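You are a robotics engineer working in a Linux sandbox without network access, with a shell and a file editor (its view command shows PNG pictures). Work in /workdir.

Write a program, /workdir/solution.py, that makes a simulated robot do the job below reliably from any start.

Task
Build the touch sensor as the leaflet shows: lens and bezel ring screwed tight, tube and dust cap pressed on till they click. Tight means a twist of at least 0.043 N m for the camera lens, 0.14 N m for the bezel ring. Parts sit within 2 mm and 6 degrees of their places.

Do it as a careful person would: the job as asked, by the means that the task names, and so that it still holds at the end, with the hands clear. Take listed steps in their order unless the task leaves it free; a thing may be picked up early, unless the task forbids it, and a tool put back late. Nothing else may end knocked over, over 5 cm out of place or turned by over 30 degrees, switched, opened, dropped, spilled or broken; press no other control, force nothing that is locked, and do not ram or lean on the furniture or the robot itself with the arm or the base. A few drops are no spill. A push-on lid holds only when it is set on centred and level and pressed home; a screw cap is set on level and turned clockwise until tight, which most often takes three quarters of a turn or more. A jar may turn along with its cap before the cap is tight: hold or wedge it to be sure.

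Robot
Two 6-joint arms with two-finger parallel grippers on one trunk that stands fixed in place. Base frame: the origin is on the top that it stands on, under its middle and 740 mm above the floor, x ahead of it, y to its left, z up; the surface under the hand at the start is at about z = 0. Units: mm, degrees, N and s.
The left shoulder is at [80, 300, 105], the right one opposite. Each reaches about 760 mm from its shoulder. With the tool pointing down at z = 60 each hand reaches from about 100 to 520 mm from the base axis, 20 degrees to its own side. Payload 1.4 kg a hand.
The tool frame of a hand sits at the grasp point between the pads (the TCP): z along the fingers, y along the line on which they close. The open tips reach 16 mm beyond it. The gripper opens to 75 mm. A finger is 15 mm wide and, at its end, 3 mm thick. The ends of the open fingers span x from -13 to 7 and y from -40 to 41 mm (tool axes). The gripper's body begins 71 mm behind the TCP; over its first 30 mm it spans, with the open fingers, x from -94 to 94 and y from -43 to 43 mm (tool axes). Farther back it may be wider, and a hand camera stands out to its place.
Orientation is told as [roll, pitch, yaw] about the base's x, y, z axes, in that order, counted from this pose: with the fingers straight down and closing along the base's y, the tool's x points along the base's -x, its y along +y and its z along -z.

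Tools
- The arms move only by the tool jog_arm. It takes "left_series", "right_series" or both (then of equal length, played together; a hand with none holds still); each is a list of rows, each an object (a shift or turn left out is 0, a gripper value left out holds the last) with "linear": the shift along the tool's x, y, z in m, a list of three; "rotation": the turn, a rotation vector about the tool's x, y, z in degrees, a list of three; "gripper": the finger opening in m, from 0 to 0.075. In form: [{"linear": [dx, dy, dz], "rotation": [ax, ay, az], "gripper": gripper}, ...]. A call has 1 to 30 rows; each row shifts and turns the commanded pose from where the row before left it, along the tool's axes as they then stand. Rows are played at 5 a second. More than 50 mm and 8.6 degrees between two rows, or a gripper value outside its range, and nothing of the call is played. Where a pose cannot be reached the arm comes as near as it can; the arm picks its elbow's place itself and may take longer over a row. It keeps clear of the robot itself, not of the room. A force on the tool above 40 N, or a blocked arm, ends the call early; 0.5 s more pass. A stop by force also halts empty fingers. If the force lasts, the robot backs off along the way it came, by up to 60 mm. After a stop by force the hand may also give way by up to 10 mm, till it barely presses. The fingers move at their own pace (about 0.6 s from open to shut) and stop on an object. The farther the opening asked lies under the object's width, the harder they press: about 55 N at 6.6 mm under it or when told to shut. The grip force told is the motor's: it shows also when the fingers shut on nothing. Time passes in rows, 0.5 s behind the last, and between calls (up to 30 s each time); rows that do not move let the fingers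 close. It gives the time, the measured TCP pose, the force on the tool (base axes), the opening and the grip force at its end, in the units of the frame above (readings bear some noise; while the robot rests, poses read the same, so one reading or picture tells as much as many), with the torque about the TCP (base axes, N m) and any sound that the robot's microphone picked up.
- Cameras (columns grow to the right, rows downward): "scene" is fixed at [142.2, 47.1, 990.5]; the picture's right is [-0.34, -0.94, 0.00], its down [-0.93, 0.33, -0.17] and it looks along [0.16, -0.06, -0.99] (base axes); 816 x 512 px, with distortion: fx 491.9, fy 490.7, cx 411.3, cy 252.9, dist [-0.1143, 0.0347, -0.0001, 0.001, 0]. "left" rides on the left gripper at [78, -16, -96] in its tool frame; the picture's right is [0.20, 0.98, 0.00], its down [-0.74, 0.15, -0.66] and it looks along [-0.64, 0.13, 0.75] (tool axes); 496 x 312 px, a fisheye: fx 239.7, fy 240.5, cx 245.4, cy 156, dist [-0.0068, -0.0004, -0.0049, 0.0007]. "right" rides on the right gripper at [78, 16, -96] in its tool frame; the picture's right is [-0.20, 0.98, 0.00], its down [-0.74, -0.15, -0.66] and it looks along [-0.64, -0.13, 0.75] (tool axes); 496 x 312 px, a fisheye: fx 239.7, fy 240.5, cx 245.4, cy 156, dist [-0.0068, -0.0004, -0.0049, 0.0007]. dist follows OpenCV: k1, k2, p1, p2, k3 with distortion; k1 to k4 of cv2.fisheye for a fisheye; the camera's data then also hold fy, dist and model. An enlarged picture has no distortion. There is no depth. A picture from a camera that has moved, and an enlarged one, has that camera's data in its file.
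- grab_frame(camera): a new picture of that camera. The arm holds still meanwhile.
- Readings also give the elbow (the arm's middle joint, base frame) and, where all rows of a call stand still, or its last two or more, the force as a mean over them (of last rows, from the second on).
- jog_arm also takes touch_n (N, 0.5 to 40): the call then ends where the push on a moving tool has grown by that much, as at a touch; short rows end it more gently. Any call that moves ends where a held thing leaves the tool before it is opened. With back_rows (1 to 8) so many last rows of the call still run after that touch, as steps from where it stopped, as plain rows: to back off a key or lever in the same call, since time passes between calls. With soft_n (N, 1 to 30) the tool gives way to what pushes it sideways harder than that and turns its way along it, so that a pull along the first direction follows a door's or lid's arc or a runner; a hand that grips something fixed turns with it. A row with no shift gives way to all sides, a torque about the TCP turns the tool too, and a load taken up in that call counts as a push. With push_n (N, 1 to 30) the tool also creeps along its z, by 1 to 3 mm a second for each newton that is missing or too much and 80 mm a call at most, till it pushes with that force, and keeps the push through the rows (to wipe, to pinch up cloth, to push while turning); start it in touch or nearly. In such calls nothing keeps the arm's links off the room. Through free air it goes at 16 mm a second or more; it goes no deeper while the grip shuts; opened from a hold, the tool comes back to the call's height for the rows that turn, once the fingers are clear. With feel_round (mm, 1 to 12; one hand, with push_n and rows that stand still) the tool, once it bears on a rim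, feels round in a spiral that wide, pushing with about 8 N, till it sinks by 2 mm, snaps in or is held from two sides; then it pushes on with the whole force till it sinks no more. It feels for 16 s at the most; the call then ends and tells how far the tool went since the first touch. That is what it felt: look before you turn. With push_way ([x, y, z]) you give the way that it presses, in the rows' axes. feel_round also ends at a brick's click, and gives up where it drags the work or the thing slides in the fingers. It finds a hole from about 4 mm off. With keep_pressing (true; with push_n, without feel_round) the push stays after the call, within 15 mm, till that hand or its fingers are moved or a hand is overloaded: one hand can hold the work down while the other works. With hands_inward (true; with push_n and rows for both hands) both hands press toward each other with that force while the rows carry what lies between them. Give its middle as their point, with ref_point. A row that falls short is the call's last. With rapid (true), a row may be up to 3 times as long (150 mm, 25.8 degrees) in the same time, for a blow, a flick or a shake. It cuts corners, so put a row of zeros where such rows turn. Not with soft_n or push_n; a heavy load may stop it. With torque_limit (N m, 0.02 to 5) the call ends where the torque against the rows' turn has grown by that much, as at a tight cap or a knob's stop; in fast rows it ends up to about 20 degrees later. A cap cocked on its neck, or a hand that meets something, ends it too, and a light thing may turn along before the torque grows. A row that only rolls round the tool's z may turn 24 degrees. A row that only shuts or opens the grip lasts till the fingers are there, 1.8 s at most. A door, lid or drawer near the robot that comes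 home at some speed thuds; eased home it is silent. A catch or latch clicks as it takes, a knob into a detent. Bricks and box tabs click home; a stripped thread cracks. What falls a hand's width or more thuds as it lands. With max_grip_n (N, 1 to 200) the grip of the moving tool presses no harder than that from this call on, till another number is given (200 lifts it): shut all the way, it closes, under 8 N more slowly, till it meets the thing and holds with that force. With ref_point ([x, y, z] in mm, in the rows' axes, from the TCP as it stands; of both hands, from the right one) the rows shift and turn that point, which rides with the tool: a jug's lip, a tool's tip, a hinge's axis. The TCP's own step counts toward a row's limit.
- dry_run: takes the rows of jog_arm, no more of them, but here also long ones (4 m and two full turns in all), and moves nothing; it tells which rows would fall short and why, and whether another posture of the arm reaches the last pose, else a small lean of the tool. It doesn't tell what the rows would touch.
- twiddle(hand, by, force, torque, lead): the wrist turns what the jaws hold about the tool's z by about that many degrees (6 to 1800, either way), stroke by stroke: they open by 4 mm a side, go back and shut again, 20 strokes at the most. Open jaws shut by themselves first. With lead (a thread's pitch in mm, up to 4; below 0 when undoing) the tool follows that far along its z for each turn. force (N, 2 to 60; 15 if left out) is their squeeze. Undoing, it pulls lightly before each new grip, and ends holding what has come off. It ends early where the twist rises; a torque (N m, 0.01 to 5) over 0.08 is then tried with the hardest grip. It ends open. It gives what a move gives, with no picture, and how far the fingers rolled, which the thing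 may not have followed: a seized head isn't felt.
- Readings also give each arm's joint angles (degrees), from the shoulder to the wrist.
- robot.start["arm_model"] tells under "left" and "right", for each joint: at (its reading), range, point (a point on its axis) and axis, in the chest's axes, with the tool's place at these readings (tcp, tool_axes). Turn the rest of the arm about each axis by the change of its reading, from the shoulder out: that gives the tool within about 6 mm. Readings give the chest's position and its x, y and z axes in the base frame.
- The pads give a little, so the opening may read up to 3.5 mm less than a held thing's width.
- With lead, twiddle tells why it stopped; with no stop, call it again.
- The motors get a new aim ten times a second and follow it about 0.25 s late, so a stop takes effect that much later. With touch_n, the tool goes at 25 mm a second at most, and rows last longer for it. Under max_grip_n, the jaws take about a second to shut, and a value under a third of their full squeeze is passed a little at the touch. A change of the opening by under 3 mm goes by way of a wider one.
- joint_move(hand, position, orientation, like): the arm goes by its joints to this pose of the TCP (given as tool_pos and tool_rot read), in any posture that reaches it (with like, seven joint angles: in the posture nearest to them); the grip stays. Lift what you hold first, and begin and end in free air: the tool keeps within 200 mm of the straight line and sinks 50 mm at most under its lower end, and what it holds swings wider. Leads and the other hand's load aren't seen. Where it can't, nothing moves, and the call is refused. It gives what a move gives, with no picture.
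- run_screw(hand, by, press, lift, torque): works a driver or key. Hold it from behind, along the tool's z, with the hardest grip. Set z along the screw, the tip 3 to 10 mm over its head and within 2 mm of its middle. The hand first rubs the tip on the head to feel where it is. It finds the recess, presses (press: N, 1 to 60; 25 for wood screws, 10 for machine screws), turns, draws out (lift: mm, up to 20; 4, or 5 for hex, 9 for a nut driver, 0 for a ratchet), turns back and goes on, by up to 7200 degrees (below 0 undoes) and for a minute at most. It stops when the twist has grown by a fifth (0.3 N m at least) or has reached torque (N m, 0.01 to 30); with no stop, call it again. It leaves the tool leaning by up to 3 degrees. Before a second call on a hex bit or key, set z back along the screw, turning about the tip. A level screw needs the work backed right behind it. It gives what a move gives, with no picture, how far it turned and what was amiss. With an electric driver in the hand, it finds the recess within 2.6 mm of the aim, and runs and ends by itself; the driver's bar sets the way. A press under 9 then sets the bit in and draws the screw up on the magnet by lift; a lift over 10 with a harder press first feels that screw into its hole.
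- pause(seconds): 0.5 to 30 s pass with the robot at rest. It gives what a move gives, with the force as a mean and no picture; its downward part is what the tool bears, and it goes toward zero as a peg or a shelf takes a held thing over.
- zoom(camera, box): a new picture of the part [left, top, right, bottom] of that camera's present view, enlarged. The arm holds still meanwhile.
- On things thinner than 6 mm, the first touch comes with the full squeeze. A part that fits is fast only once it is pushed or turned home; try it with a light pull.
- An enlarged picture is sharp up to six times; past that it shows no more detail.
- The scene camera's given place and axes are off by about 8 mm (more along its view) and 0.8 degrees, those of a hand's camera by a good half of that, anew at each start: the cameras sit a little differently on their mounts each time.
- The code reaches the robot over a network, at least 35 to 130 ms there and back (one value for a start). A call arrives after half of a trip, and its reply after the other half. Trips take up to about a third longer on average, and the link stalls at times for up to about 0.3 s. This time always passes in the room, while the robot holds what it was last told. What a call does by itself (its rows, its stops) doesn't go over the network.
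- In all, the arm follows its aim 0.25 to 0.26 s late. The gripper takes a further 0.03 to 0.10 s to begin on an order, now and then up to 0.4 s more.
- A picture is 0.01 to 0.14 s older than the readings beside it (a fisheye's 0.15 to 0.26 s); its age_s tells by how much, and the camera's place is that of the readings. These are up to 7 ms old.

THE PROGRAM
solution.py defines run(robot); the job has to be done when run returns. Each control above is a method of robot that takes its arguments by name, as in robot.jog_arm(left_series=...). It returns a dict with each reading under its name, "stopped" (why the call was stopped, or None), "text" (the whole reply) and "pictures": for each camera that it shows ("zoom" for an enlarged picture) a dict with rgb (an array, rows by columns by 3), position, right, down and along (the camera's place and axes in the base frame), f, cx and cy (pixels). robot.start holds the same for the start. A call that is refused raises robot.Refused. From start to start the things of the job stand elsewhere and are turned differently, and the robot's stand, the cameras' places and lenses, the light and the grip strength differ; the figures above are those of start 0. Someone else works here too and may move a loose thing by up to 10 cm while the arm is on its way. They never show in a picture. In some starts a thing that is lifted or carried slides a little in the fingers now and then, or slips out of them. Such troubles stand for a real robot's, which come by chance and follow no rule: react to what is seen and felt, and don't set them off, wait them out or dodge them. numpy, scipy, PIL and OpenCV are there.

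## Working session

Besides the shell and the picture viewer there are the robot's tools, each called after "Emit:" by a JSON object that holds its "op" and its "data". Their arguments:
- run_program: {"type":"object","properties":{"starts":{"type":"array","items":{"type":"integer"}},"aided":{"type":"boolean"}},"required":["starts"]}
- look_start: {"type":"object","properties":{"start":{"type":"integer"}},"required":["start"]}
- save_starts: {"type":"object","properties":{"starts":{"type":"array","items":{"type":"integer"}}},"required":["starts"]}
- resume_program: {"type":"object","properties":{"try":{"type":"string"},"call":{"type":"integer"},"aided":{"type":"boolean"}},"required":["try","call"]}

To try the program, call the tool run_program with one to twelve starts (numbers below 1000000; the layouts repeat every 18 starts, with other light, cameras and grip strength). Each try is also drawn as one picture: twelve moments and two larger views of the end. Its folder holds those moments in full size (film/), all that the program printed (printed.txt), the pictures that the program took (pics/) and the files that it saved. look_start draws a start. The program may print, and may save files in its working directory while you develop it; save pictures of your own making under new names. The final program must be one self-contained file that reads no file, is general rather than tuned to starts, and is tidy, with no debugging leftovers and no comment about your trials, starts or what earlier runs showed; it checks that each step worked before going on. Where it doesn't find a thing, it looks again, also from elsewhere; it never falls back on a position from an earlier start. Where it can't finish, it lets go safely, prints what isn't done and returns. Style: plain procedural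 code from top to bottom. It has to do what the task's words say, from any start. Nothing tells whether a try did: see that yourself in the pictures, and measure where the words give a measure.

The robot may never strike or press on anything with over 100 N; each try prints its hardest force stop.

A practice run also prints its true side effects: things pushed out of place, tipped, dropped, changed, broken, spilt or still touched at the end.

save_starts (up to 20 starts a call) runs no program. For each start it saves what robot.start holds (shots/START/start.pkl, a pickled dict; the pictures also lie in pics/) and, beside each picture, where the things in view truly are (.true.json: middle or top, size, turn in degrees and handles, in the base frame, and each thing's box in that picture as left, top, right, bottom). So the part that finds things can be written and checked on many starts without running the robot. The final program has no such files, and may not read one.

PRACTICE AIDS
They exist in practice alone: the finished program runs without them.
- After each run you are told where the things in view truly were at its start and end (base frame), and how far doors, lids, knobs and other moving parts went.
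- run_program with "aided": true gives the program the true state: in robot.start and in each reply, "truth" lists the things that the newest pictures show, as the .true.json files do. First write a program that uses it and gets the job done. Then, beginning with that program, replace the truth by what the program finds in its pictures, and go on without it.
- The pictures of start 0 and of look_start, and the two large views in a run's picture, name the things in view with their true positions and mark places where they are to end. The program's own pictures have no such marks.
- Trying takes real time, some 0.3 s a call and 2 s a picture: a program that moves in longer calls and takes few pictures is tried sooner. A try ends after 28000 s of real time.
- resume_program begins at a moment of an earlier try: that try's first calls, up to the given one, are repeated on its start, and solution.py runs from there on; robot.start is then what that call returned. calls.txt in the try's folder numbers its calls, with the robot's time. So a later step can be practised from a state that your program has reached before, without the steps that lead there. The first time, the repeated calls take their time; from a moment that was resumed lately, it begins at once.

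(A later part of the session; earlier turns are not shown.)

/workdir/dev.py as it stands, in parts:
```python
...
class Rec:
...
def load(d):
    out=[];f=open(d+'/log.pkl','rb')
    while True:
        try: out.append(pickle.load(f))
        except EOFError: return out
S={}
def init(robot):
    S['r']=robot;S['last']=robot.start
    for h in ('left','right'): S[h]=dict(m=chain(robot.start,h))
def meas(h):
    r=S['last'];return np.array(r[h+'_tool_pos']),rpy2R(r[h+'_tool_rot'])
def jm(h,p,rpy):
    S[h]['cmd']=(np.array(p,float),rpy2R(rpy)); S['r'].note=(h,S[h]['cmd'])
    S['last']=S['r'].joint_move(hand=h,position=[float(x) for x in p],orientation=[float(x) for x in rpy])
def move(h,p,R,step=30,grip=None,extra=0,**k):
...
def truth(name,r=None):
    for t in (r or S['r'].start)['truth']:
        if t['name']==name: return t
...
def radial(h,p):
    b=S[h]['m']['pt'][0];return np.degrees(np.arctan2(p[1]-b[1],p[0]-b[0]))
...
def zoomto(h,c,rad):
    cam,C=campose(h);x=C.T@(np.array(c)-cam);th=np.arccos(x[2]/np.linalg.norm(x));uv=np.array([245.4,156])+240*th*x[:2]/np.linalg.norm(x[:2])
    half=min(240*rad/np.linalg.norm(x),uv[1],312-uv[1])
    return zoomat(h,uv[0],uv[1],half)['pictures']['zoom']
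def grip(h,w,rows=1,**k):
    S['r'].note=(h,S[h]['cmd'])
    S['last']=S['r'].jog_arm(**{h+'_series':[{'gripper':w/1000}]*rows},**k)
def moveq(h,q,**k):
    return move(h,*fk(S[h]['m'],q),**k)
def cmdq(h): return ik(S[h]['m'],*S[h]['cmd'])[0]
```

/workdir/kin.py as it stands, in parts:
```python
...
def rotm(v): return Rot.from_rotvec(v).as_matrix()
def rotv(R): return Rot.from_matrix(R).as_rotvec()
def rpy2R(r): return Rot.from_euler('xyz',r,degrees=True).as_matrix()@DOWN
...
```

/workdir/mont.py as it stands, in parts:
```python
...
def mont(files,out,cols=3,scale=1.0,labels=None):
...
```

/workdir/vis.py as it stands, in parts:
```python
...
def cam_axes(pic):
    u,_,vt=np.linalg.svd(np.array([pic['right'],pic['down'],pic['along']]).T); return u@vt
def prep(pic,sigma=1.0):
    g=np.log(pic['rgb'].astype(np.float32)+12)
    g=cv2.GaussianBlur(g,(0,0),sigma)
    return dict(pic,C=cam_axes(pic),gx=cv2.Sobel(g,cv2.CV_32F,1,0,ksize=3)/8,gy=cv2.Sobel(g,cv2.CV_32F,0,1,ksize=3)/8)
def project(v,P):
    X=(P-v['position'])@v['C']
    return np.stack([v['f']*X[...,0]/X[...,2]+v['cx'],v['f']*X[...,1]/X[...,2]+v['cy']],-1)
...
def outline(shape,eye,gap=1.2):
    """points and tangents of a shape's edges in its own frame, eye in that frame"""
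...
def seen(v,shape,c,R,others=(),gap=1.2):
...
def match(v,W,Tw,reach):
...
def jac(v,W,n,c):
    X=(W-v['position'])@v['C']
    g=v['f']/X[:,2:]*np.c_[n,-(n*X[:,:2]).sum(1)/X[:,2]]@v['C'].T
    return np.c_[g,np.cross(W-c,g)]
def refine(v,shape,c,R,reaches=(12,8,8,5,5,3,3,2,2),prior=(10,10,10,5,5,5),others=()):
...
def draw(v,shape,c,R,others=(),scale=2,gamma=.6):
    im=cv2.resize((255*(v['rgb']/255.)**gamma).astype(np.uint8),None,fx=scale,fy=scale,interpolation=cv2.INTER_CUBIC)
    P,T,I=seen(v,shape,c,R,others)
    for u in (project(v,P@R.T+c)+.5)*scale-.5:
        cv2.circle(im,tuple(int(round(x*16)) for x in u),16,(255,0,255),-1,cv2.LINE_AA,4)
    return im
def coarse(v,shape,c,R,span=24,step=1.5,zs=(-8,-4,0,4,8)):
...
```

View /workdir/pics/m.png

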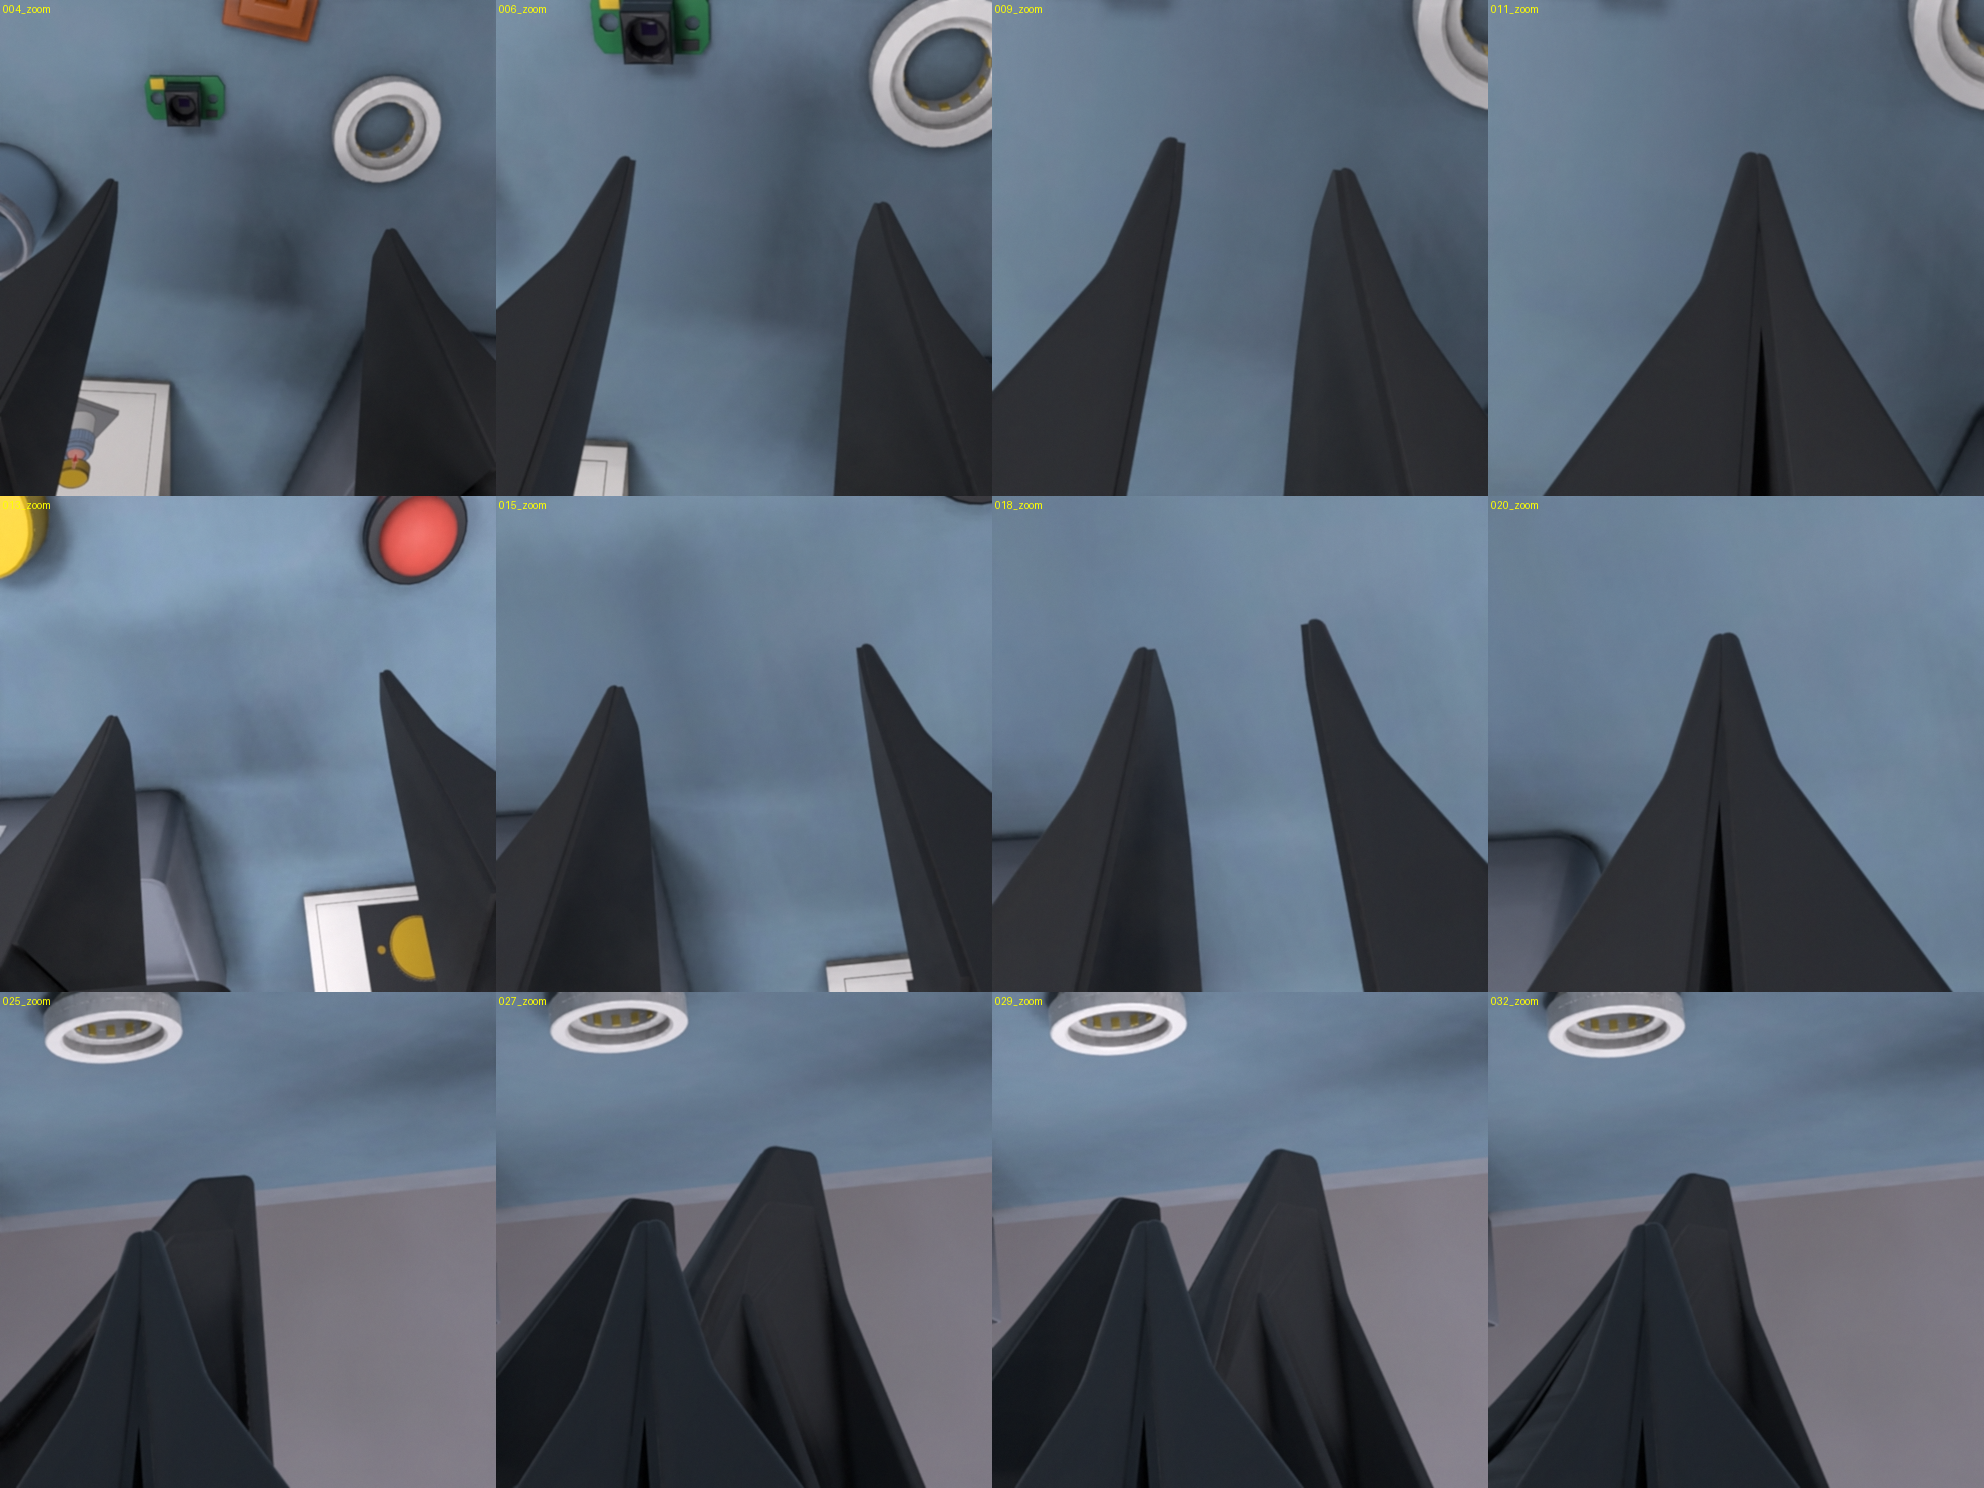

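```bash
cd /workdir; cat > t5.py <<'E'
from dev import *; from vis import *; from mont import mont
from scipy.optimize import least_squares
np.set_printoptions(precision=2,suppress=True,linewidth=170)
L=load('runs/005_start0')
V=[];last=None
for n,k,r,_ in L[1:]:
    if n=='zoom':
        h=k['camera'];p=np.array(last[h+'_tool_pos']);R=rpy2R(last[h+'_tool_rot']);z=r['pictures']['zoom']
        print(h,R.T@(z['position']-p),(R.T@cam_axes(z)).T.ravel().round(4),last[h+'_grip_width'],z['f'])
        V.append((h,last[h+'_grip_width'],z,R.T@(z['position']-p),R.T@cam_axes(z)))
    else: last=r
    if len(V)==8:break
obs={'corner':[(2,-1,193,143),(2,1,343,170),(1,-1,140,160),(1,1,379,203),(0,-1,118,181),(0,1,387,229)],
'knee':[(2,-1,114,265),(2,1,421,313),(1,-1,69,247),(1,1,444,305),(0,1,440,299),(3,-1,213,285),(3,1,329,300)],
'far':[(2,1,321,235),(1,1,361,242),(0,1,372,260)],'top':[(2,-1,180,138),(2,1,354,168),(1,-1,130,156),(1,1,387,202)]}
for n,o in obs.items():
    def res(x):
        out=[]
        for i,s,u,v in o:
            h,w,z,c,C=V[i];P=np.array([x[0],s*(w/2+x[1])+x[3],x[2]])
            out+=list(project(dict(z,position=c,C=C),P)-[u,v])
        return np.r_[out,x[3]*.01]
    r=least_squares(res,[0,0,10,0]);print(n,r.x,np.abs(r.fun).max())
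mont([cv2.resize((255*(V[i][2]['rgb']/255.)**.5).astype(np.uint8),None,fx=2,fy=2,interpolation=cv2.INTER_CUBIC) for i in (2,5)],'pics/m.png',2)
E
python3 t5.py
cat > solution.py <<'E'
import sys; sys.path.insert(0,'/workdir')
from dev import *
def run(robot):
    robot=Rec(robot); init(robot)
    c=np.array(truth('sensor foot')['centre'])
    for h in ('left','right'):
        sg=1 if h=='left' else -1
        jm(h,[330,300*sg,130],[0,0,0])
        for w in (75,50,25):
            grip(h,w,2); zoomto(h,meas(h)[0],max(30,w/2+18))
        grip(h,75)
        a=radial(h,c);u=np.array([np.cos(np.radians(a)),np.sin(np.radians(a)),0])
        r=np.linalg.norm((c-S[h]['m']['pt'][0])[:2])
        p=np.r_[c[:2],85]+u*min(20,395-r)
        jm(h,p+[0,0,10],[0,0,a]);move(h,p,rpy2R([0,0,a]),extra=4)
        q0=cmdq(h)
        for j,amp in ((0,1.5),(1,2.5),(2,2.5),(3,2),(4,2),(5,2)):
            for s in (1,.5,0,-.5,-1,-.5,0):
                q=q0.copy();q[j]+=s*amp;moveq(h,q,extra=2)
                if s in (1,0,-1): zoomto(h,c,75)
        for dy in (-90,-45,45,90,0):
            move(h,np.r_[c[:2],70]-u*max(0,r-410),rpy2R([0,0,a+dy]),extra=3);zoomto(h,c,75)
        move(h,np.r_[c[:2],60]-u*40,rpy2R([0,-25,a]),extra=3);zoomto(h,c,40)
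        move(h,np.r_[c[:2],90]-u*40,rpy2R([0,0,a]),extra=3)
        jm(h,[300,330*sg,130],[0,0,0])
E
```

```text
left [ 78.33 -14.66 -97.32] [ 0.2   0.98 -0.   -0.74  0.15 -0.66 -0.64  0.13  0.75] 75.0 472.7
left [ 78.13 -14.85 -97.02] [ 0.2   0.98  0.   -0.74  0.15 -0.66 -0.64  0.13  0.75] 45.1 701.2
left [ 78.2  -14.95 -97.08] [ 0.2   0.98  0.   -0.74  0.15 -0.66 -0.64  0.13  0.75] 20.0 978.0
left [ 78.2  -14.85 -97.19] [ 0.2   0.98 -0.   -0.74  0.15 -0.66 -0.64  0.13  0.75] 0.2 978.0
right [ 77.57  15.97 -95.7 ] [-0.2   0.98  0.   -0.74 -0.15 -0.66 -0.64 -0.13  0.75] 75.0 470.0
right [ 77.7   15.84 -95.8 ] [-0.2   0.98 -0.   -0.74 -0.15 -0.66 -0.64 -0.13  0.75] 44.9 696.4
right [ 77.75  16.1  -95.64] [-0.2   0.98  0.   -0.74 -0.15 -0.66 -0.64 -0.13  0.75] 19.9 978.0
right [ 77.63  16.3  -95.71] [-0.2   0.98  0.   -0.74 -0.15 -0.66 -0.64 -0.14  0.75] 0.0 978.0
corner [ 7.28  0.15 11.21  2.26] 1.1566805107343043
knee [ 10.03   6.5  -18.68   1.46] 4.225445741846386
far [-3.29  2.01 10.52  0.02] 4.781929081285426
top [ 7.29  1.84 11.94  2.12] 0.6887147661825566
```

View /workdir/pics/m.png

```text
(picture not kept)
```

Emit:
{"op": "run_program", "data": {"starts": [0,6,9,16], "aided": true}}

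```text
start 0: the program ran to its end; ended at 179 s after 180 calls; force stops 0; side effects: none; picture: runs/006_start0/film.png
truly, at the start (base frame, mm): sensor foot middle [358.0, -3.0, 15.0], turned -7.0 degrees; camera board middle [309.0, 174.0, 8.0], turned -80.0 degrees; light ring middle [304.0, 269.0, 7.0], turned 170.0 degrees; acrylic disc middle [236.0, 30.0, 7.0], turned 119.0 degrees; gel dome middle [285.0, -178.0, 11.0], turned 111.0 degrees; camera lens middle [112.0, 124.0, 10.0], turned -34.0 degrees; sensor tube middle [372.0, 90.0, 24.0], turned 102.0 degrees; bezel ring middle [463.0, -118.0, 17.0], turned 176.0 degrees; dust cap middle [256.0, -365.0, 11.0], turned 76.0 degrees; lens holder middle [255.0, 205.0, 6.0], turned -90.0 degrees; first sensor tote middle [560.0, 460.0, 38.0], turned -90.0 degrees; second sensor tote middle [560.0, -460.0, 38.0], turned -90.0 degrees; leaflet middle [634.0, -14.0, 133.0], turned -85.0 degrees
truly, at the end (base frame, mm): sensor foot middle [327.0, -89.0, 15.0], turned -34.0 degrees; camera board middle [309.0, 174.0, 8.0], turned -80.0 degrees; light ring middle [304.0, 269.0, 7.0], turned 170.0 degrees; acrylic disc middle [236.0, 30.0, 7.0], turned 119.0 degrees; gel dome middle [285.0, -178.0, 11.0], turned 111.0 degrees; camera lens middle [112.0, 124.0, 10.0], turned -34.0 degrees; sensor tube middle [372.0, 90.0, 24.0], turned 102.0 degrees; bezel ring middle [463.0, -118.0, 17.0], turned 176.0 degrees; dust cap middle [256.0, -365.0, 11.0], turned 76.0 degrees; lens holder middle [255.0, 205.0, 6.0], turned -90.0 degrees; second sensor tote middle [560.0, -460.0, 38.0], turned -90.0 degrees; first sensor tote middle [560.0, 460.0, 38.0], turned -90.0 degrees

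start 6: the program ran to its end; ended at 168 s after 180 calls; force stops 0; side effects: none; picture: runs/006_start6/film.png
truly, at the start (base frame, mm): sensor foot middle [228.0, 28.0, 15.0], turned 104.0 degrees; camera board middle [268.0, 204.0, 8.0], turned 98.0 degrees; light ring middle [159.0, 183.0, 7.0], turned 59.0 degrees; acrylic disc middle [327.0, 133.0, 7.0], turned -17.0 degrees; gel dome middle [433.0, -25.0, 11.0], turned -92.0 degrees; camera lens middle [377.0, 291.0, 10.0], turned -94.0 degrees; sensor tube middle [340.0, 48.0, 24.0], turned -104.0 degrees; bezel ring middle [299.0, -164.0, 17.0], turned -103.0 degrees; dust cap middle [287.0, -261.0, 11.0], turned -16.0 degrees; lens holder middle [255.0, 305.0, 6.0], turned -90.0 degrees; second sensor tote middle [560.0, -360.0, 38.0], turned -90.0 degrees; leaflet middle [601.0, 39.0, 133.0], turned -95.0 degrees; first sensor tote middle [560.0, 560.0, 38.0], turned -90.0 degrees
truly, at the end (base frame, mm): sensor foot middle [228.0, 28.0, 15.0], turned 104.0 degrees; camera board middle [268.0, 204.0, 8.0], turned 98.0 degrees; light ring middle [159.0, 183.0, 7.0], turned 59.0 degrees; acrylic disc middle [327.0, 133.0, 7.0], turned -17.0 degrees; gel dome middle [433.0, -25.0, 11.0], turned -92.0 degrees; camera lens middle [377.0, 291.0, 10.0], turned -94.0 degrees; sensor tube middle [340.0, 48.0, 24.0], turned -104.0 degrees; bezel ring middle [299.0, -164.0, 17.0], turned -103.0 degrees; dust cap middle [287.0, -261.0, 11.0], turned -16.0 degrees; lens holder middle [255.0, 305.0, 6.0], turned -90.0 degrees; second sensor tote middle [560.0, -360.0, 38.0], turned -90.0 degrees; first sensor tote middle [560.0, 560.0, 38.0], turned -90.0 degrees; leaflet middle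 [601.0, 39.0, 133.0], turned -95.0 degrees

start 9: the program ran to its end; ended at 178 s after 180 calls; force stops 0; side effects: none; picture: runs/006_start9/film.png
truly, at the start (base frame, mm): sensor foot middle [297.0, 49.0, 15.0], turned 74.0 degrees; camera board middle [138.0, 195.0, 8.0], turned -19.0 degrees; light ring middle [342.0, 179.0, 7.0], turned -158.0 degrees; acrylic disc middle [189.0, -228.0, 7.0], turned -132.0 degrees; gel dome middle [194.0, -146.0, 11.0], turned 141.0 degrees; camera lens middle [198.0, 115.0, 10.0], turned 10.0 degrees; sensor tube middle [409.0, -7.0, 24.0], turned -62.0 degrees; bezel ring middle [338.0, -196.0, 17.0], turned 157.0 degrees; dust cap middle [328.0, -100.0, 11.0], turned -163.0 degrees; lens holder middle [255.0, 205.0, 6.0], turned -90.0 degrees; first sensor tote middle [560.0, 460.0, 38.0], turned -90.0 degrees; second sensor tote middle [560.0, -460.0, 38.0], turned -90.0 degrees; leaflet middle [619.0, -30.0, 133.0], turned -92.0 degrees
truly, at the end (base frame, mm): sensor foot middle [297.0, 49.0, 15.0], turned 74.0 degrees; camera board middle [138.0, 195.0, 8.0], turned -19.0 degrees; light ring middle [342.0, 179.0, 7.0], turned -158.0 degrees; acrylic disc middle [189.0, -228.0, 7.0], turned -132.0 degrees; gel dome middle [194.0, -146.0, 11.0], turned 141.0 degrees; camera lens middle [198.0, 115.0, 10.0], turned 10.0 degrees; sensor tube middle [409.0, -7.0, 24.0], turned -62.0 degrees; bezel ring middle [338.0, -196.0, 17.0], turned 157.0 degrees; dust cap middle [328.0, -100.0, 11.0], turned -163.0 degrees; lens holder middle [255.0, 205.0, 6.0], turned -90.0 degrees; first sensor tote middle [560.0, 460.0, 38.0], turned -90.0 degrees; second sensor tote middle [560.0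, -460.0, 38.0], turned -90.0 degrees; leaflet middle [619.0, -30.0, 133.0], turned -92.0 degrees

start 16: the program ran to its end; ended at 160 s after 180 calls; force stops 0; side effects: none; picture: runs/006_start16/film.png
truly, at the start (base frame, mm): sensor foot middle [268.0, 55.0, 15.0], turned 12.0 degrees; camera board middle [131.0, 354.0, 8.0], turned 26.0 degrees; light ring middle [382.0, 351.0, 7.0], turned 50.0 degrees; acrylic disc middle [158.0, 112.0, 7.0], turned -51.0 degrees; gel dome middle [156.0, -36.0, 11.0], turned 86.0 degrees; camera lens middle [188.0, 329.0, 10.0], turned -112.0 degrees; sensor tube middle [293.0, 215.0, 24.0], turned 67.0 degrees; bezel ring middle [230.0, -74.0, 17.0], turned 176.0 degrees; dust cap middle [187.0, -194.0, 11.0], turned 137.0 degrees; lens holder middle [255.0, 305.0, 6.0], turned -90.0 degrees; second sensor tote middle [560.0, -360.0, 38.0], turned -90.0 degrees; leaflet middle [563.0, 128.0, 133.0], turned -94.0 degrees; first sensor tote middle [560.0, 560.0, 38.0], turned -90.0 degrees
truly, at the end (base frame, mm): sensor foot middle [268.0, 55.0, 15.0], turned 12.0 degrees; camera board middle [131.0, 354.0, 8.0], turned 26.0 degrees; light ring middle [382.0, 351.0, 7.0], turned 50.0 degrees; acrylic disc middle [158.0, 112.0, 7.0], turned -51.0 degrees; gel dome middle [156.0, -36.0, 11.0], turned 86.0 degrees; camera lens middle [188.0, 329.0, 10.0], turned -112.0 degrees; sensor tube middle [293.0, 215.0, 24.0], turned 67.0 degrees; bezel ring middle [230.0, -74.0, 17.0], turned 176.0 degrees; dust cap middle [187.0, -194.0, 11.0], turned 137.0 degrees; lens holder middle [255.0, 305.0, 6.0], turned -90.0 degrees; second sensor tote middle [560.0, -360.0, 38.0], turned -90.0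 degrees; leaflet middle [563.0, 128.0, 133.0], turned -94.0 degrees; first sensor tote middle [560.0, 560.0, 38.0], turned -90.0 degrees
```

```bash
cd /workdir; ls -ld --time-style=full-iso runs/006*/printed.txt runs/006*/solution.py
```

```text
-rw-r--r-- 1 agent agent    0 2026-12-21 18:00:12.482364554 +0000 runs/006_start0/printed.txt
-rw-r--r-- 1 agent agent 1155 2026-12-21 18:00:11.111725416 +0000 runs/006_start0/solution.py
-rw-r--r-- 1 agent agent    0 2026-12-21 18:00:13.324108207 +0000 runs/006_start16/printed.txt
-rw-r--r-- 1 agent agent 1155 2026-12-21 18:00:12.011198296 +0000 runs/006_start16/solution.py
-rw-r--r-- 1 agent agent    0 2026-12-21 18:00:10.560108075 +0000 runs/006_start6/printed.txt
-rw-r--r-- 1 agent agent 1155 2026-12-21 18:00:09.237560000 +0000 runs/006_start6/solution.py
-rw-r--r-- 1 agent agent    0 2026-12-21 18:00:11.729096049 +0000 runs/006_start9/printed.txt
-rw-r--r-- 1 agent agent 1155 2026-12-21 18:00:10.410080774 +0000 runs/006_start9/solution.py
```

```bash
cd /workdir; cat > ba.py <<'E'
from vis import *
def bundle(views,poses,make,dims,free,reaches=(6,4,3,2,2,2),others=None,prior=(10,10,10,5,5,5),sig=1.0):
    dims=dict(dims);d0=dict(dims)
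    for reach in reaches:
        n=len(free);H=np.eye(n)/sig**2;b=-np.array([dims[k]-d0[k] for k in free])/sig**2;keep=[]
        for i,(v,(c,R)) in enumerate(zip(views,poses)):
            sh=make(dims,i);ot=others[i] if others else ()
            c,R,s=refine(v,sh,c,R,(reach,reach),prior,ot);poses[i]=(c,R)
            eye=R.T@(v['position']-c)
            P,T,I=outline(sh,eye);Ps,_,_=seen(v,sh,c,R,ot)
            ok=np.array([tuple(p) in set_ for set_ in [set(map(tuple,Ps))] for p in P])
            D=[]
            for k in free:
                for e in (1e-4,-1e-4):
                    P2=outline(make(dict(dims,**{k:dims[k]+e}),i),eye)[0]
                    if len(P2)==len(P):break
                D.append(((P2-P)/e)[ok]@R.T)
            W=P[ok]@R.T+c;uv,nn,off,w=match(v,W,T[ok]@R.T,reach);Jm=jac(v,W,nn,c)
            Jd=np.stack([(Jm[:,:3]*d).sum(1) for d in D],1)
            ww=w/(1+(off/(0.3*reach))**2)**2/reach**2
            A=Jm.T@(Jm*ww[:,None])+np.diag(1/np.r_[prior[:3],np.radians(prior[3:])]**2);B=Jm.T@(Jd*ww[:,None])
            H+=Jd.T@(Jd*ww[:,None])-B.T@np.linalg.solve(A,B);b+=Jd.T@(ww*off)-B.T@np.linalg.solve(A,Jm.T@(ww*off));keep.append((A,B))
        d=np.linalg.solve(H,b)
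        for k,x in zip(free,d):dims[k]+=x
        for i,(A,B) in enumerate(keep):
            x=-np.linalg.solve(A,B@d);poses[i]=(poses[i][0]+x[:3],rotm(x[3:])@poses[i][1])
    print({k:round(float(dims[k]),2) for k in free},'sd',np.sqrt(np.diag(np.linalg.inv(H))).round(2))
    return dims
def rect(hx,hy,z):
    p=[(hx,hy,z),(-hx,hy,z),(-hx,-hy,z),(hx,-hy,z)];return [(p[i],p[(i+1)%4]) for i in range(4)]
def zrot(a): return rotm([0,0,np.radians(a)])
E
cat > t6.py <<'E'
from dev import *; from ba import *; from mont import mont
np.set_printoptions(precision=2,suppress=True,linewidth=170)
L=load('runs/006_start0');prev=None
for i,(n,k,r,note) in enumerate(L):
    t=[x for x in r.get('truth',[]) if x['name']=='sensor foot']
    if t and t[0]['centre']!=prev: print(i,n,r.get('t'),t[0]['centre'],r.get('left_tool_pos'),r.get('right_tool_pos'));prev=t[0]['centre']
    if any('reach' in a for a in r): print(i,[b for a,b in r.items() if 'reach' in a])
L=load('runs/006_start6')
Z=[r['pictures']['zoom'] for n,k,r,_ in L[1:] if n=='zoom']
g=lambda z:(255*(z['rgb']/255.)**.55).astype(np.uint8)
mont([cv2.resize(g(Z[i]),None,fx=2,fy=2,interpolation=cv2.INTER_CUBIC) for i in (3,26)],'pics/m.png',2)
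E
python3 t6.py
```

```text
0 start 0.0 [358.0, -3.0, 15.0] [398.2, 294.1, 120.1] [398.3, -295.1, 125.1]
77 jog_arm 70.3 [327.0, -89.0, 15.0] [349.0, 9.6, 63.6] [398.4, -295.0, 125.2]
```

View /workdir/pics/m.png

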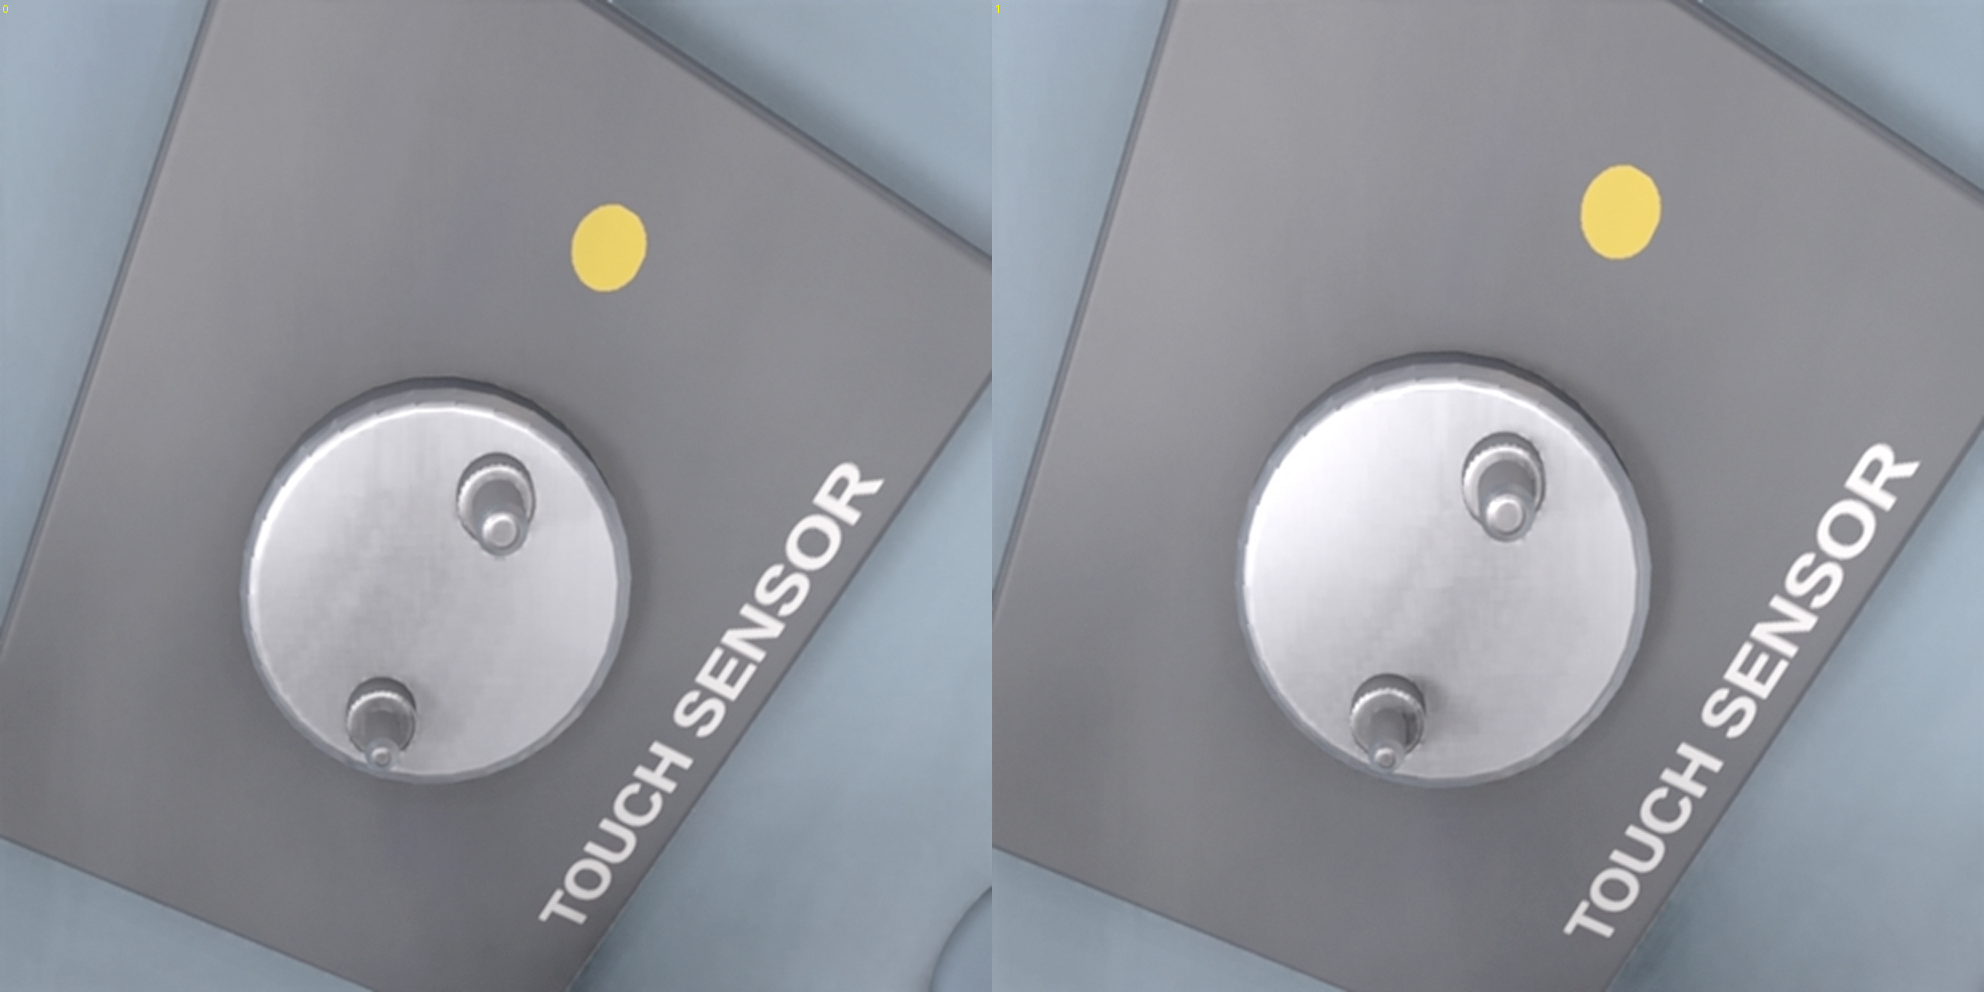

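```bash
cd /workdir; cat > t7.py <<'E'
from dev import *; from ba import *; from mont import mont
np.set_printoptions(precision=2,suppress=True,linewidth=170)
def foot(d,i=0):
    h=d['h'];b=d['b']
    return dict(lines=rect(d['hx'],d['hy'],h)+rect(d['hx'],d['hy'],0),
      rings=[(d['rb'],h),(d['rb'],d['bz']),(d['rt'],b),(d['rd'],h,d['dx'],0),(d['rs'],b,d['px'],0),(d['rs'],b,-d['px'],0),(d['rs'],d['sz'],d['px'],0),(d['rs'],d['sz'],-d['px'],0),(d['t1'],d['z1'],d['px'],0),(d['t2'],d['z2'],-d['px'],0)],
      walls=[(d['r1'],23,28,d['px'],0),(d['r2'],23,28,-d['px'],0),(d['rs'],17,20,d['px'],0),(d['rs'],17,20,-d['px'],0)],
      boxes=[(52,42,0,h)],tubes=[(0,d['rb'],0,d['bz']),(0,d['rt'],0,b),(0,d['rs'],0,d['sz'],d['px'],0),(0,d['rs'],0,d['sz'],-d['px'],0),(0,d['r1'],0,29,d['px'],0),(0,d['r2'],0,29,-d['px'],0)])
D=dict(h=10,b=16,hx=52,hy=42,rb=21.3,bz=15,rt=20.3,rd=3.7,dx=35,rs=3.8,px=13,sz=21,t1=1.6,z1=30,t2=.8,z2=30,r1=2.5,r2=1.7)
if __name__=='__main__':
  views=[];poses=[]
  for s in (6,9,16):
    L=load(f'runs/006_start{s}')
    Z=[r for n,k,r,_ in L[1:] if n=='zoom']
    for i in (21,22,23,24,25,26,48,49,50,51,52,53):
        r=Z[i];t=[x for x in r['truth'] if x['name']=='sensor foot'][0];c=np.array(t['centre']);c[2]=0
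        v=prep(r['pictures']['zoom']);vb=prep(r['pictures']['zoom'],3)
        res=[]
        for dyaw in (-3,0,3):
            R=zrot(t['yaw']+dyaw)
            for sc,cc in sorted(coarse(vb,foot(D),c,R,span=21,zs=(-6,0,6)),key=lambda x:-x[0])[:2]: res.append(refine(v,foot(D),cc,R))
        cc,R,sc=max(res,key=lambda x:x[2]);print(s,i,cc-c,np.degrees(rotv(R@zrot(-t['yaw']))),round(sc,2))
        views.append(v);poses.append((cc,R))
  D=bundle(views,poses,foot,D,[k for k in D if k not in('hx',)],reaches=(8,6,5,4,3,3,2,2))
  pickle.dump((D,poses),open('foot.pkl','wb'))
  mont([draw(views[i],foot(D),*poses[i]) for i in (17,23)],'pics/m.png',2)
E
time python3 t7.py
```

```text
6 21 [-5.83 -3.76  5.65] [-1.77 -0.92  2.55] 0.63
6 22 [-5.3  -2.8   6.71] [-1.59 -0.85  1.92] 0.62
6 23 [-6.13 -3.02  8.1 ] [-1.5   1.46  1.14] 0.6
6 24 [-4.5  -3.25  6.07] [-1.81 -1.28  2.54] 0.62
6 25 [-4.99 -3.    7.2 ] [-1.71 -0.19  1.85] 0.57
6 26 [-5.26 -3.57  5.55] [-2.25 -0.63  2.75] 0.63
6 48 [-3.22 17.71 -2.55] [2.37 0.66 2.18] 0.66
6 49 [-1.65 19.66 -3.97] [ 3.69 -1.79  1.25] 0.65
6 50 [-1.83 19.57 -2.45] [ 3.07 -0.06  2.02] 0.49
6 51 [-3.1  18.01 -2.83] [ 2.47 -0.32  1.78] 0.58
6 52 [-1.77 17.09 -4.64] [-0.78 -0.37  2.04] 0.57
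6 53 [-2.99 18.52 -2.67] [ 2.67 -0.16  1.83] 0.57
9 21 [-7.02 -2.66 -4.42] [-1.47  1.79 -0.01] 0.64
9 22 [-5.8  -1.56 -4.18] [-1.32  1.8  -0.04] 0.65
9 23 [-6.62 -1.14 -2.28] [-0.51  3.    0.18] 0.63
9 24 [-5.49 -1.07 -4.4 ] [-1.17  1.76 -0.1 ] 0.64
9 25 [-6.74 -1.13 -2.17] [-0.53  3.07  0.09] 0.62
9 26 [-5.72 -1.86 -4.8 ] [-1.7   1.54 -0.1 ] 0.64
9 48 [-13.31  17.8   12.29] [3.29 1.04 1.35] 0.74
9 49 [-12.06  18.98  12.09] [3.32 0.33 1.29] 0.76
9 50 [-12.18  18.45  11.71] [3.35 0.39 1.28] 0.77
9 51 [-12.87  17.54  12.32] [3.14 0.46 1.3 ] 0.77
9 52 [-12.65  17.44  12.05] [3.13 0.47 1.27] 0.76
9 53 [-13.14  18.83  12.35] [3.35 0.66 1.27] 0.76
16 21 [ -0.39 -14.42   1.5 ] [-1.96 -0.15  2.67] 0.6
16 22 [  0.85 -13.17   1.65] [-1.88 -0.38  2.66] 0.6
16 23 [  0.92 -13.02   1.26] [-1.81 -0.3   2.81] 0.6
16 24 [  0.76 -12.6    1.35] [-1.44 -0.15  3.08] 0.6
16 25 [  1.05 -13.37   1.35] [-2.27 -0.31  2.64] 0.6
16 26 [  1.1  -13.36   0.05] [-2.37 -1.07  2.79] 0.61
16 48 [-4.8   5.29  5.04] [ 1.44  0.7  -1.72] 0.73
16 49 [-4.    6.76  4.96] [ 1.59  0.56 -1.72] 0.73
16 50 [-4.87  7.    5.81] [ 1.26  0.36 -1.86] 0.74
16 51 [-5.32  5.69  5.64] [ 1.08  0.41 -1.89] 0.74
16 52 [-4.18  5.97  4.96] [ 1.51  0.6  -1.72] 0.73
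16 53 [-5.16  7.27  5.14] [ 1.74  0.83 -1.73] 0.73
{'h': 9.74, 'b': 16.18, 'hy': 41.9, 'rb': 21.28, 'bz': 15.12, 'rt': 20.15, 'rd': 3.7, 'dx': 36.47, 'rs': 3.94, 'px': 13.08, 'sz': 21.03, 't1': 1.56, 'z1': 28.86, 't2': 0.92, 'z2': 29.13, 'r1': 2.63, 'r2': 1.85} sd [0.17 0.18 0.02 0.02 0.17 0.02 0.03 0.05 0.02 0.02 0.21 0.05 0.23 0.05 0.25 0.06 0.06]
real	2m22.635s
user	2m20.187s
sys	0m5.232s
```

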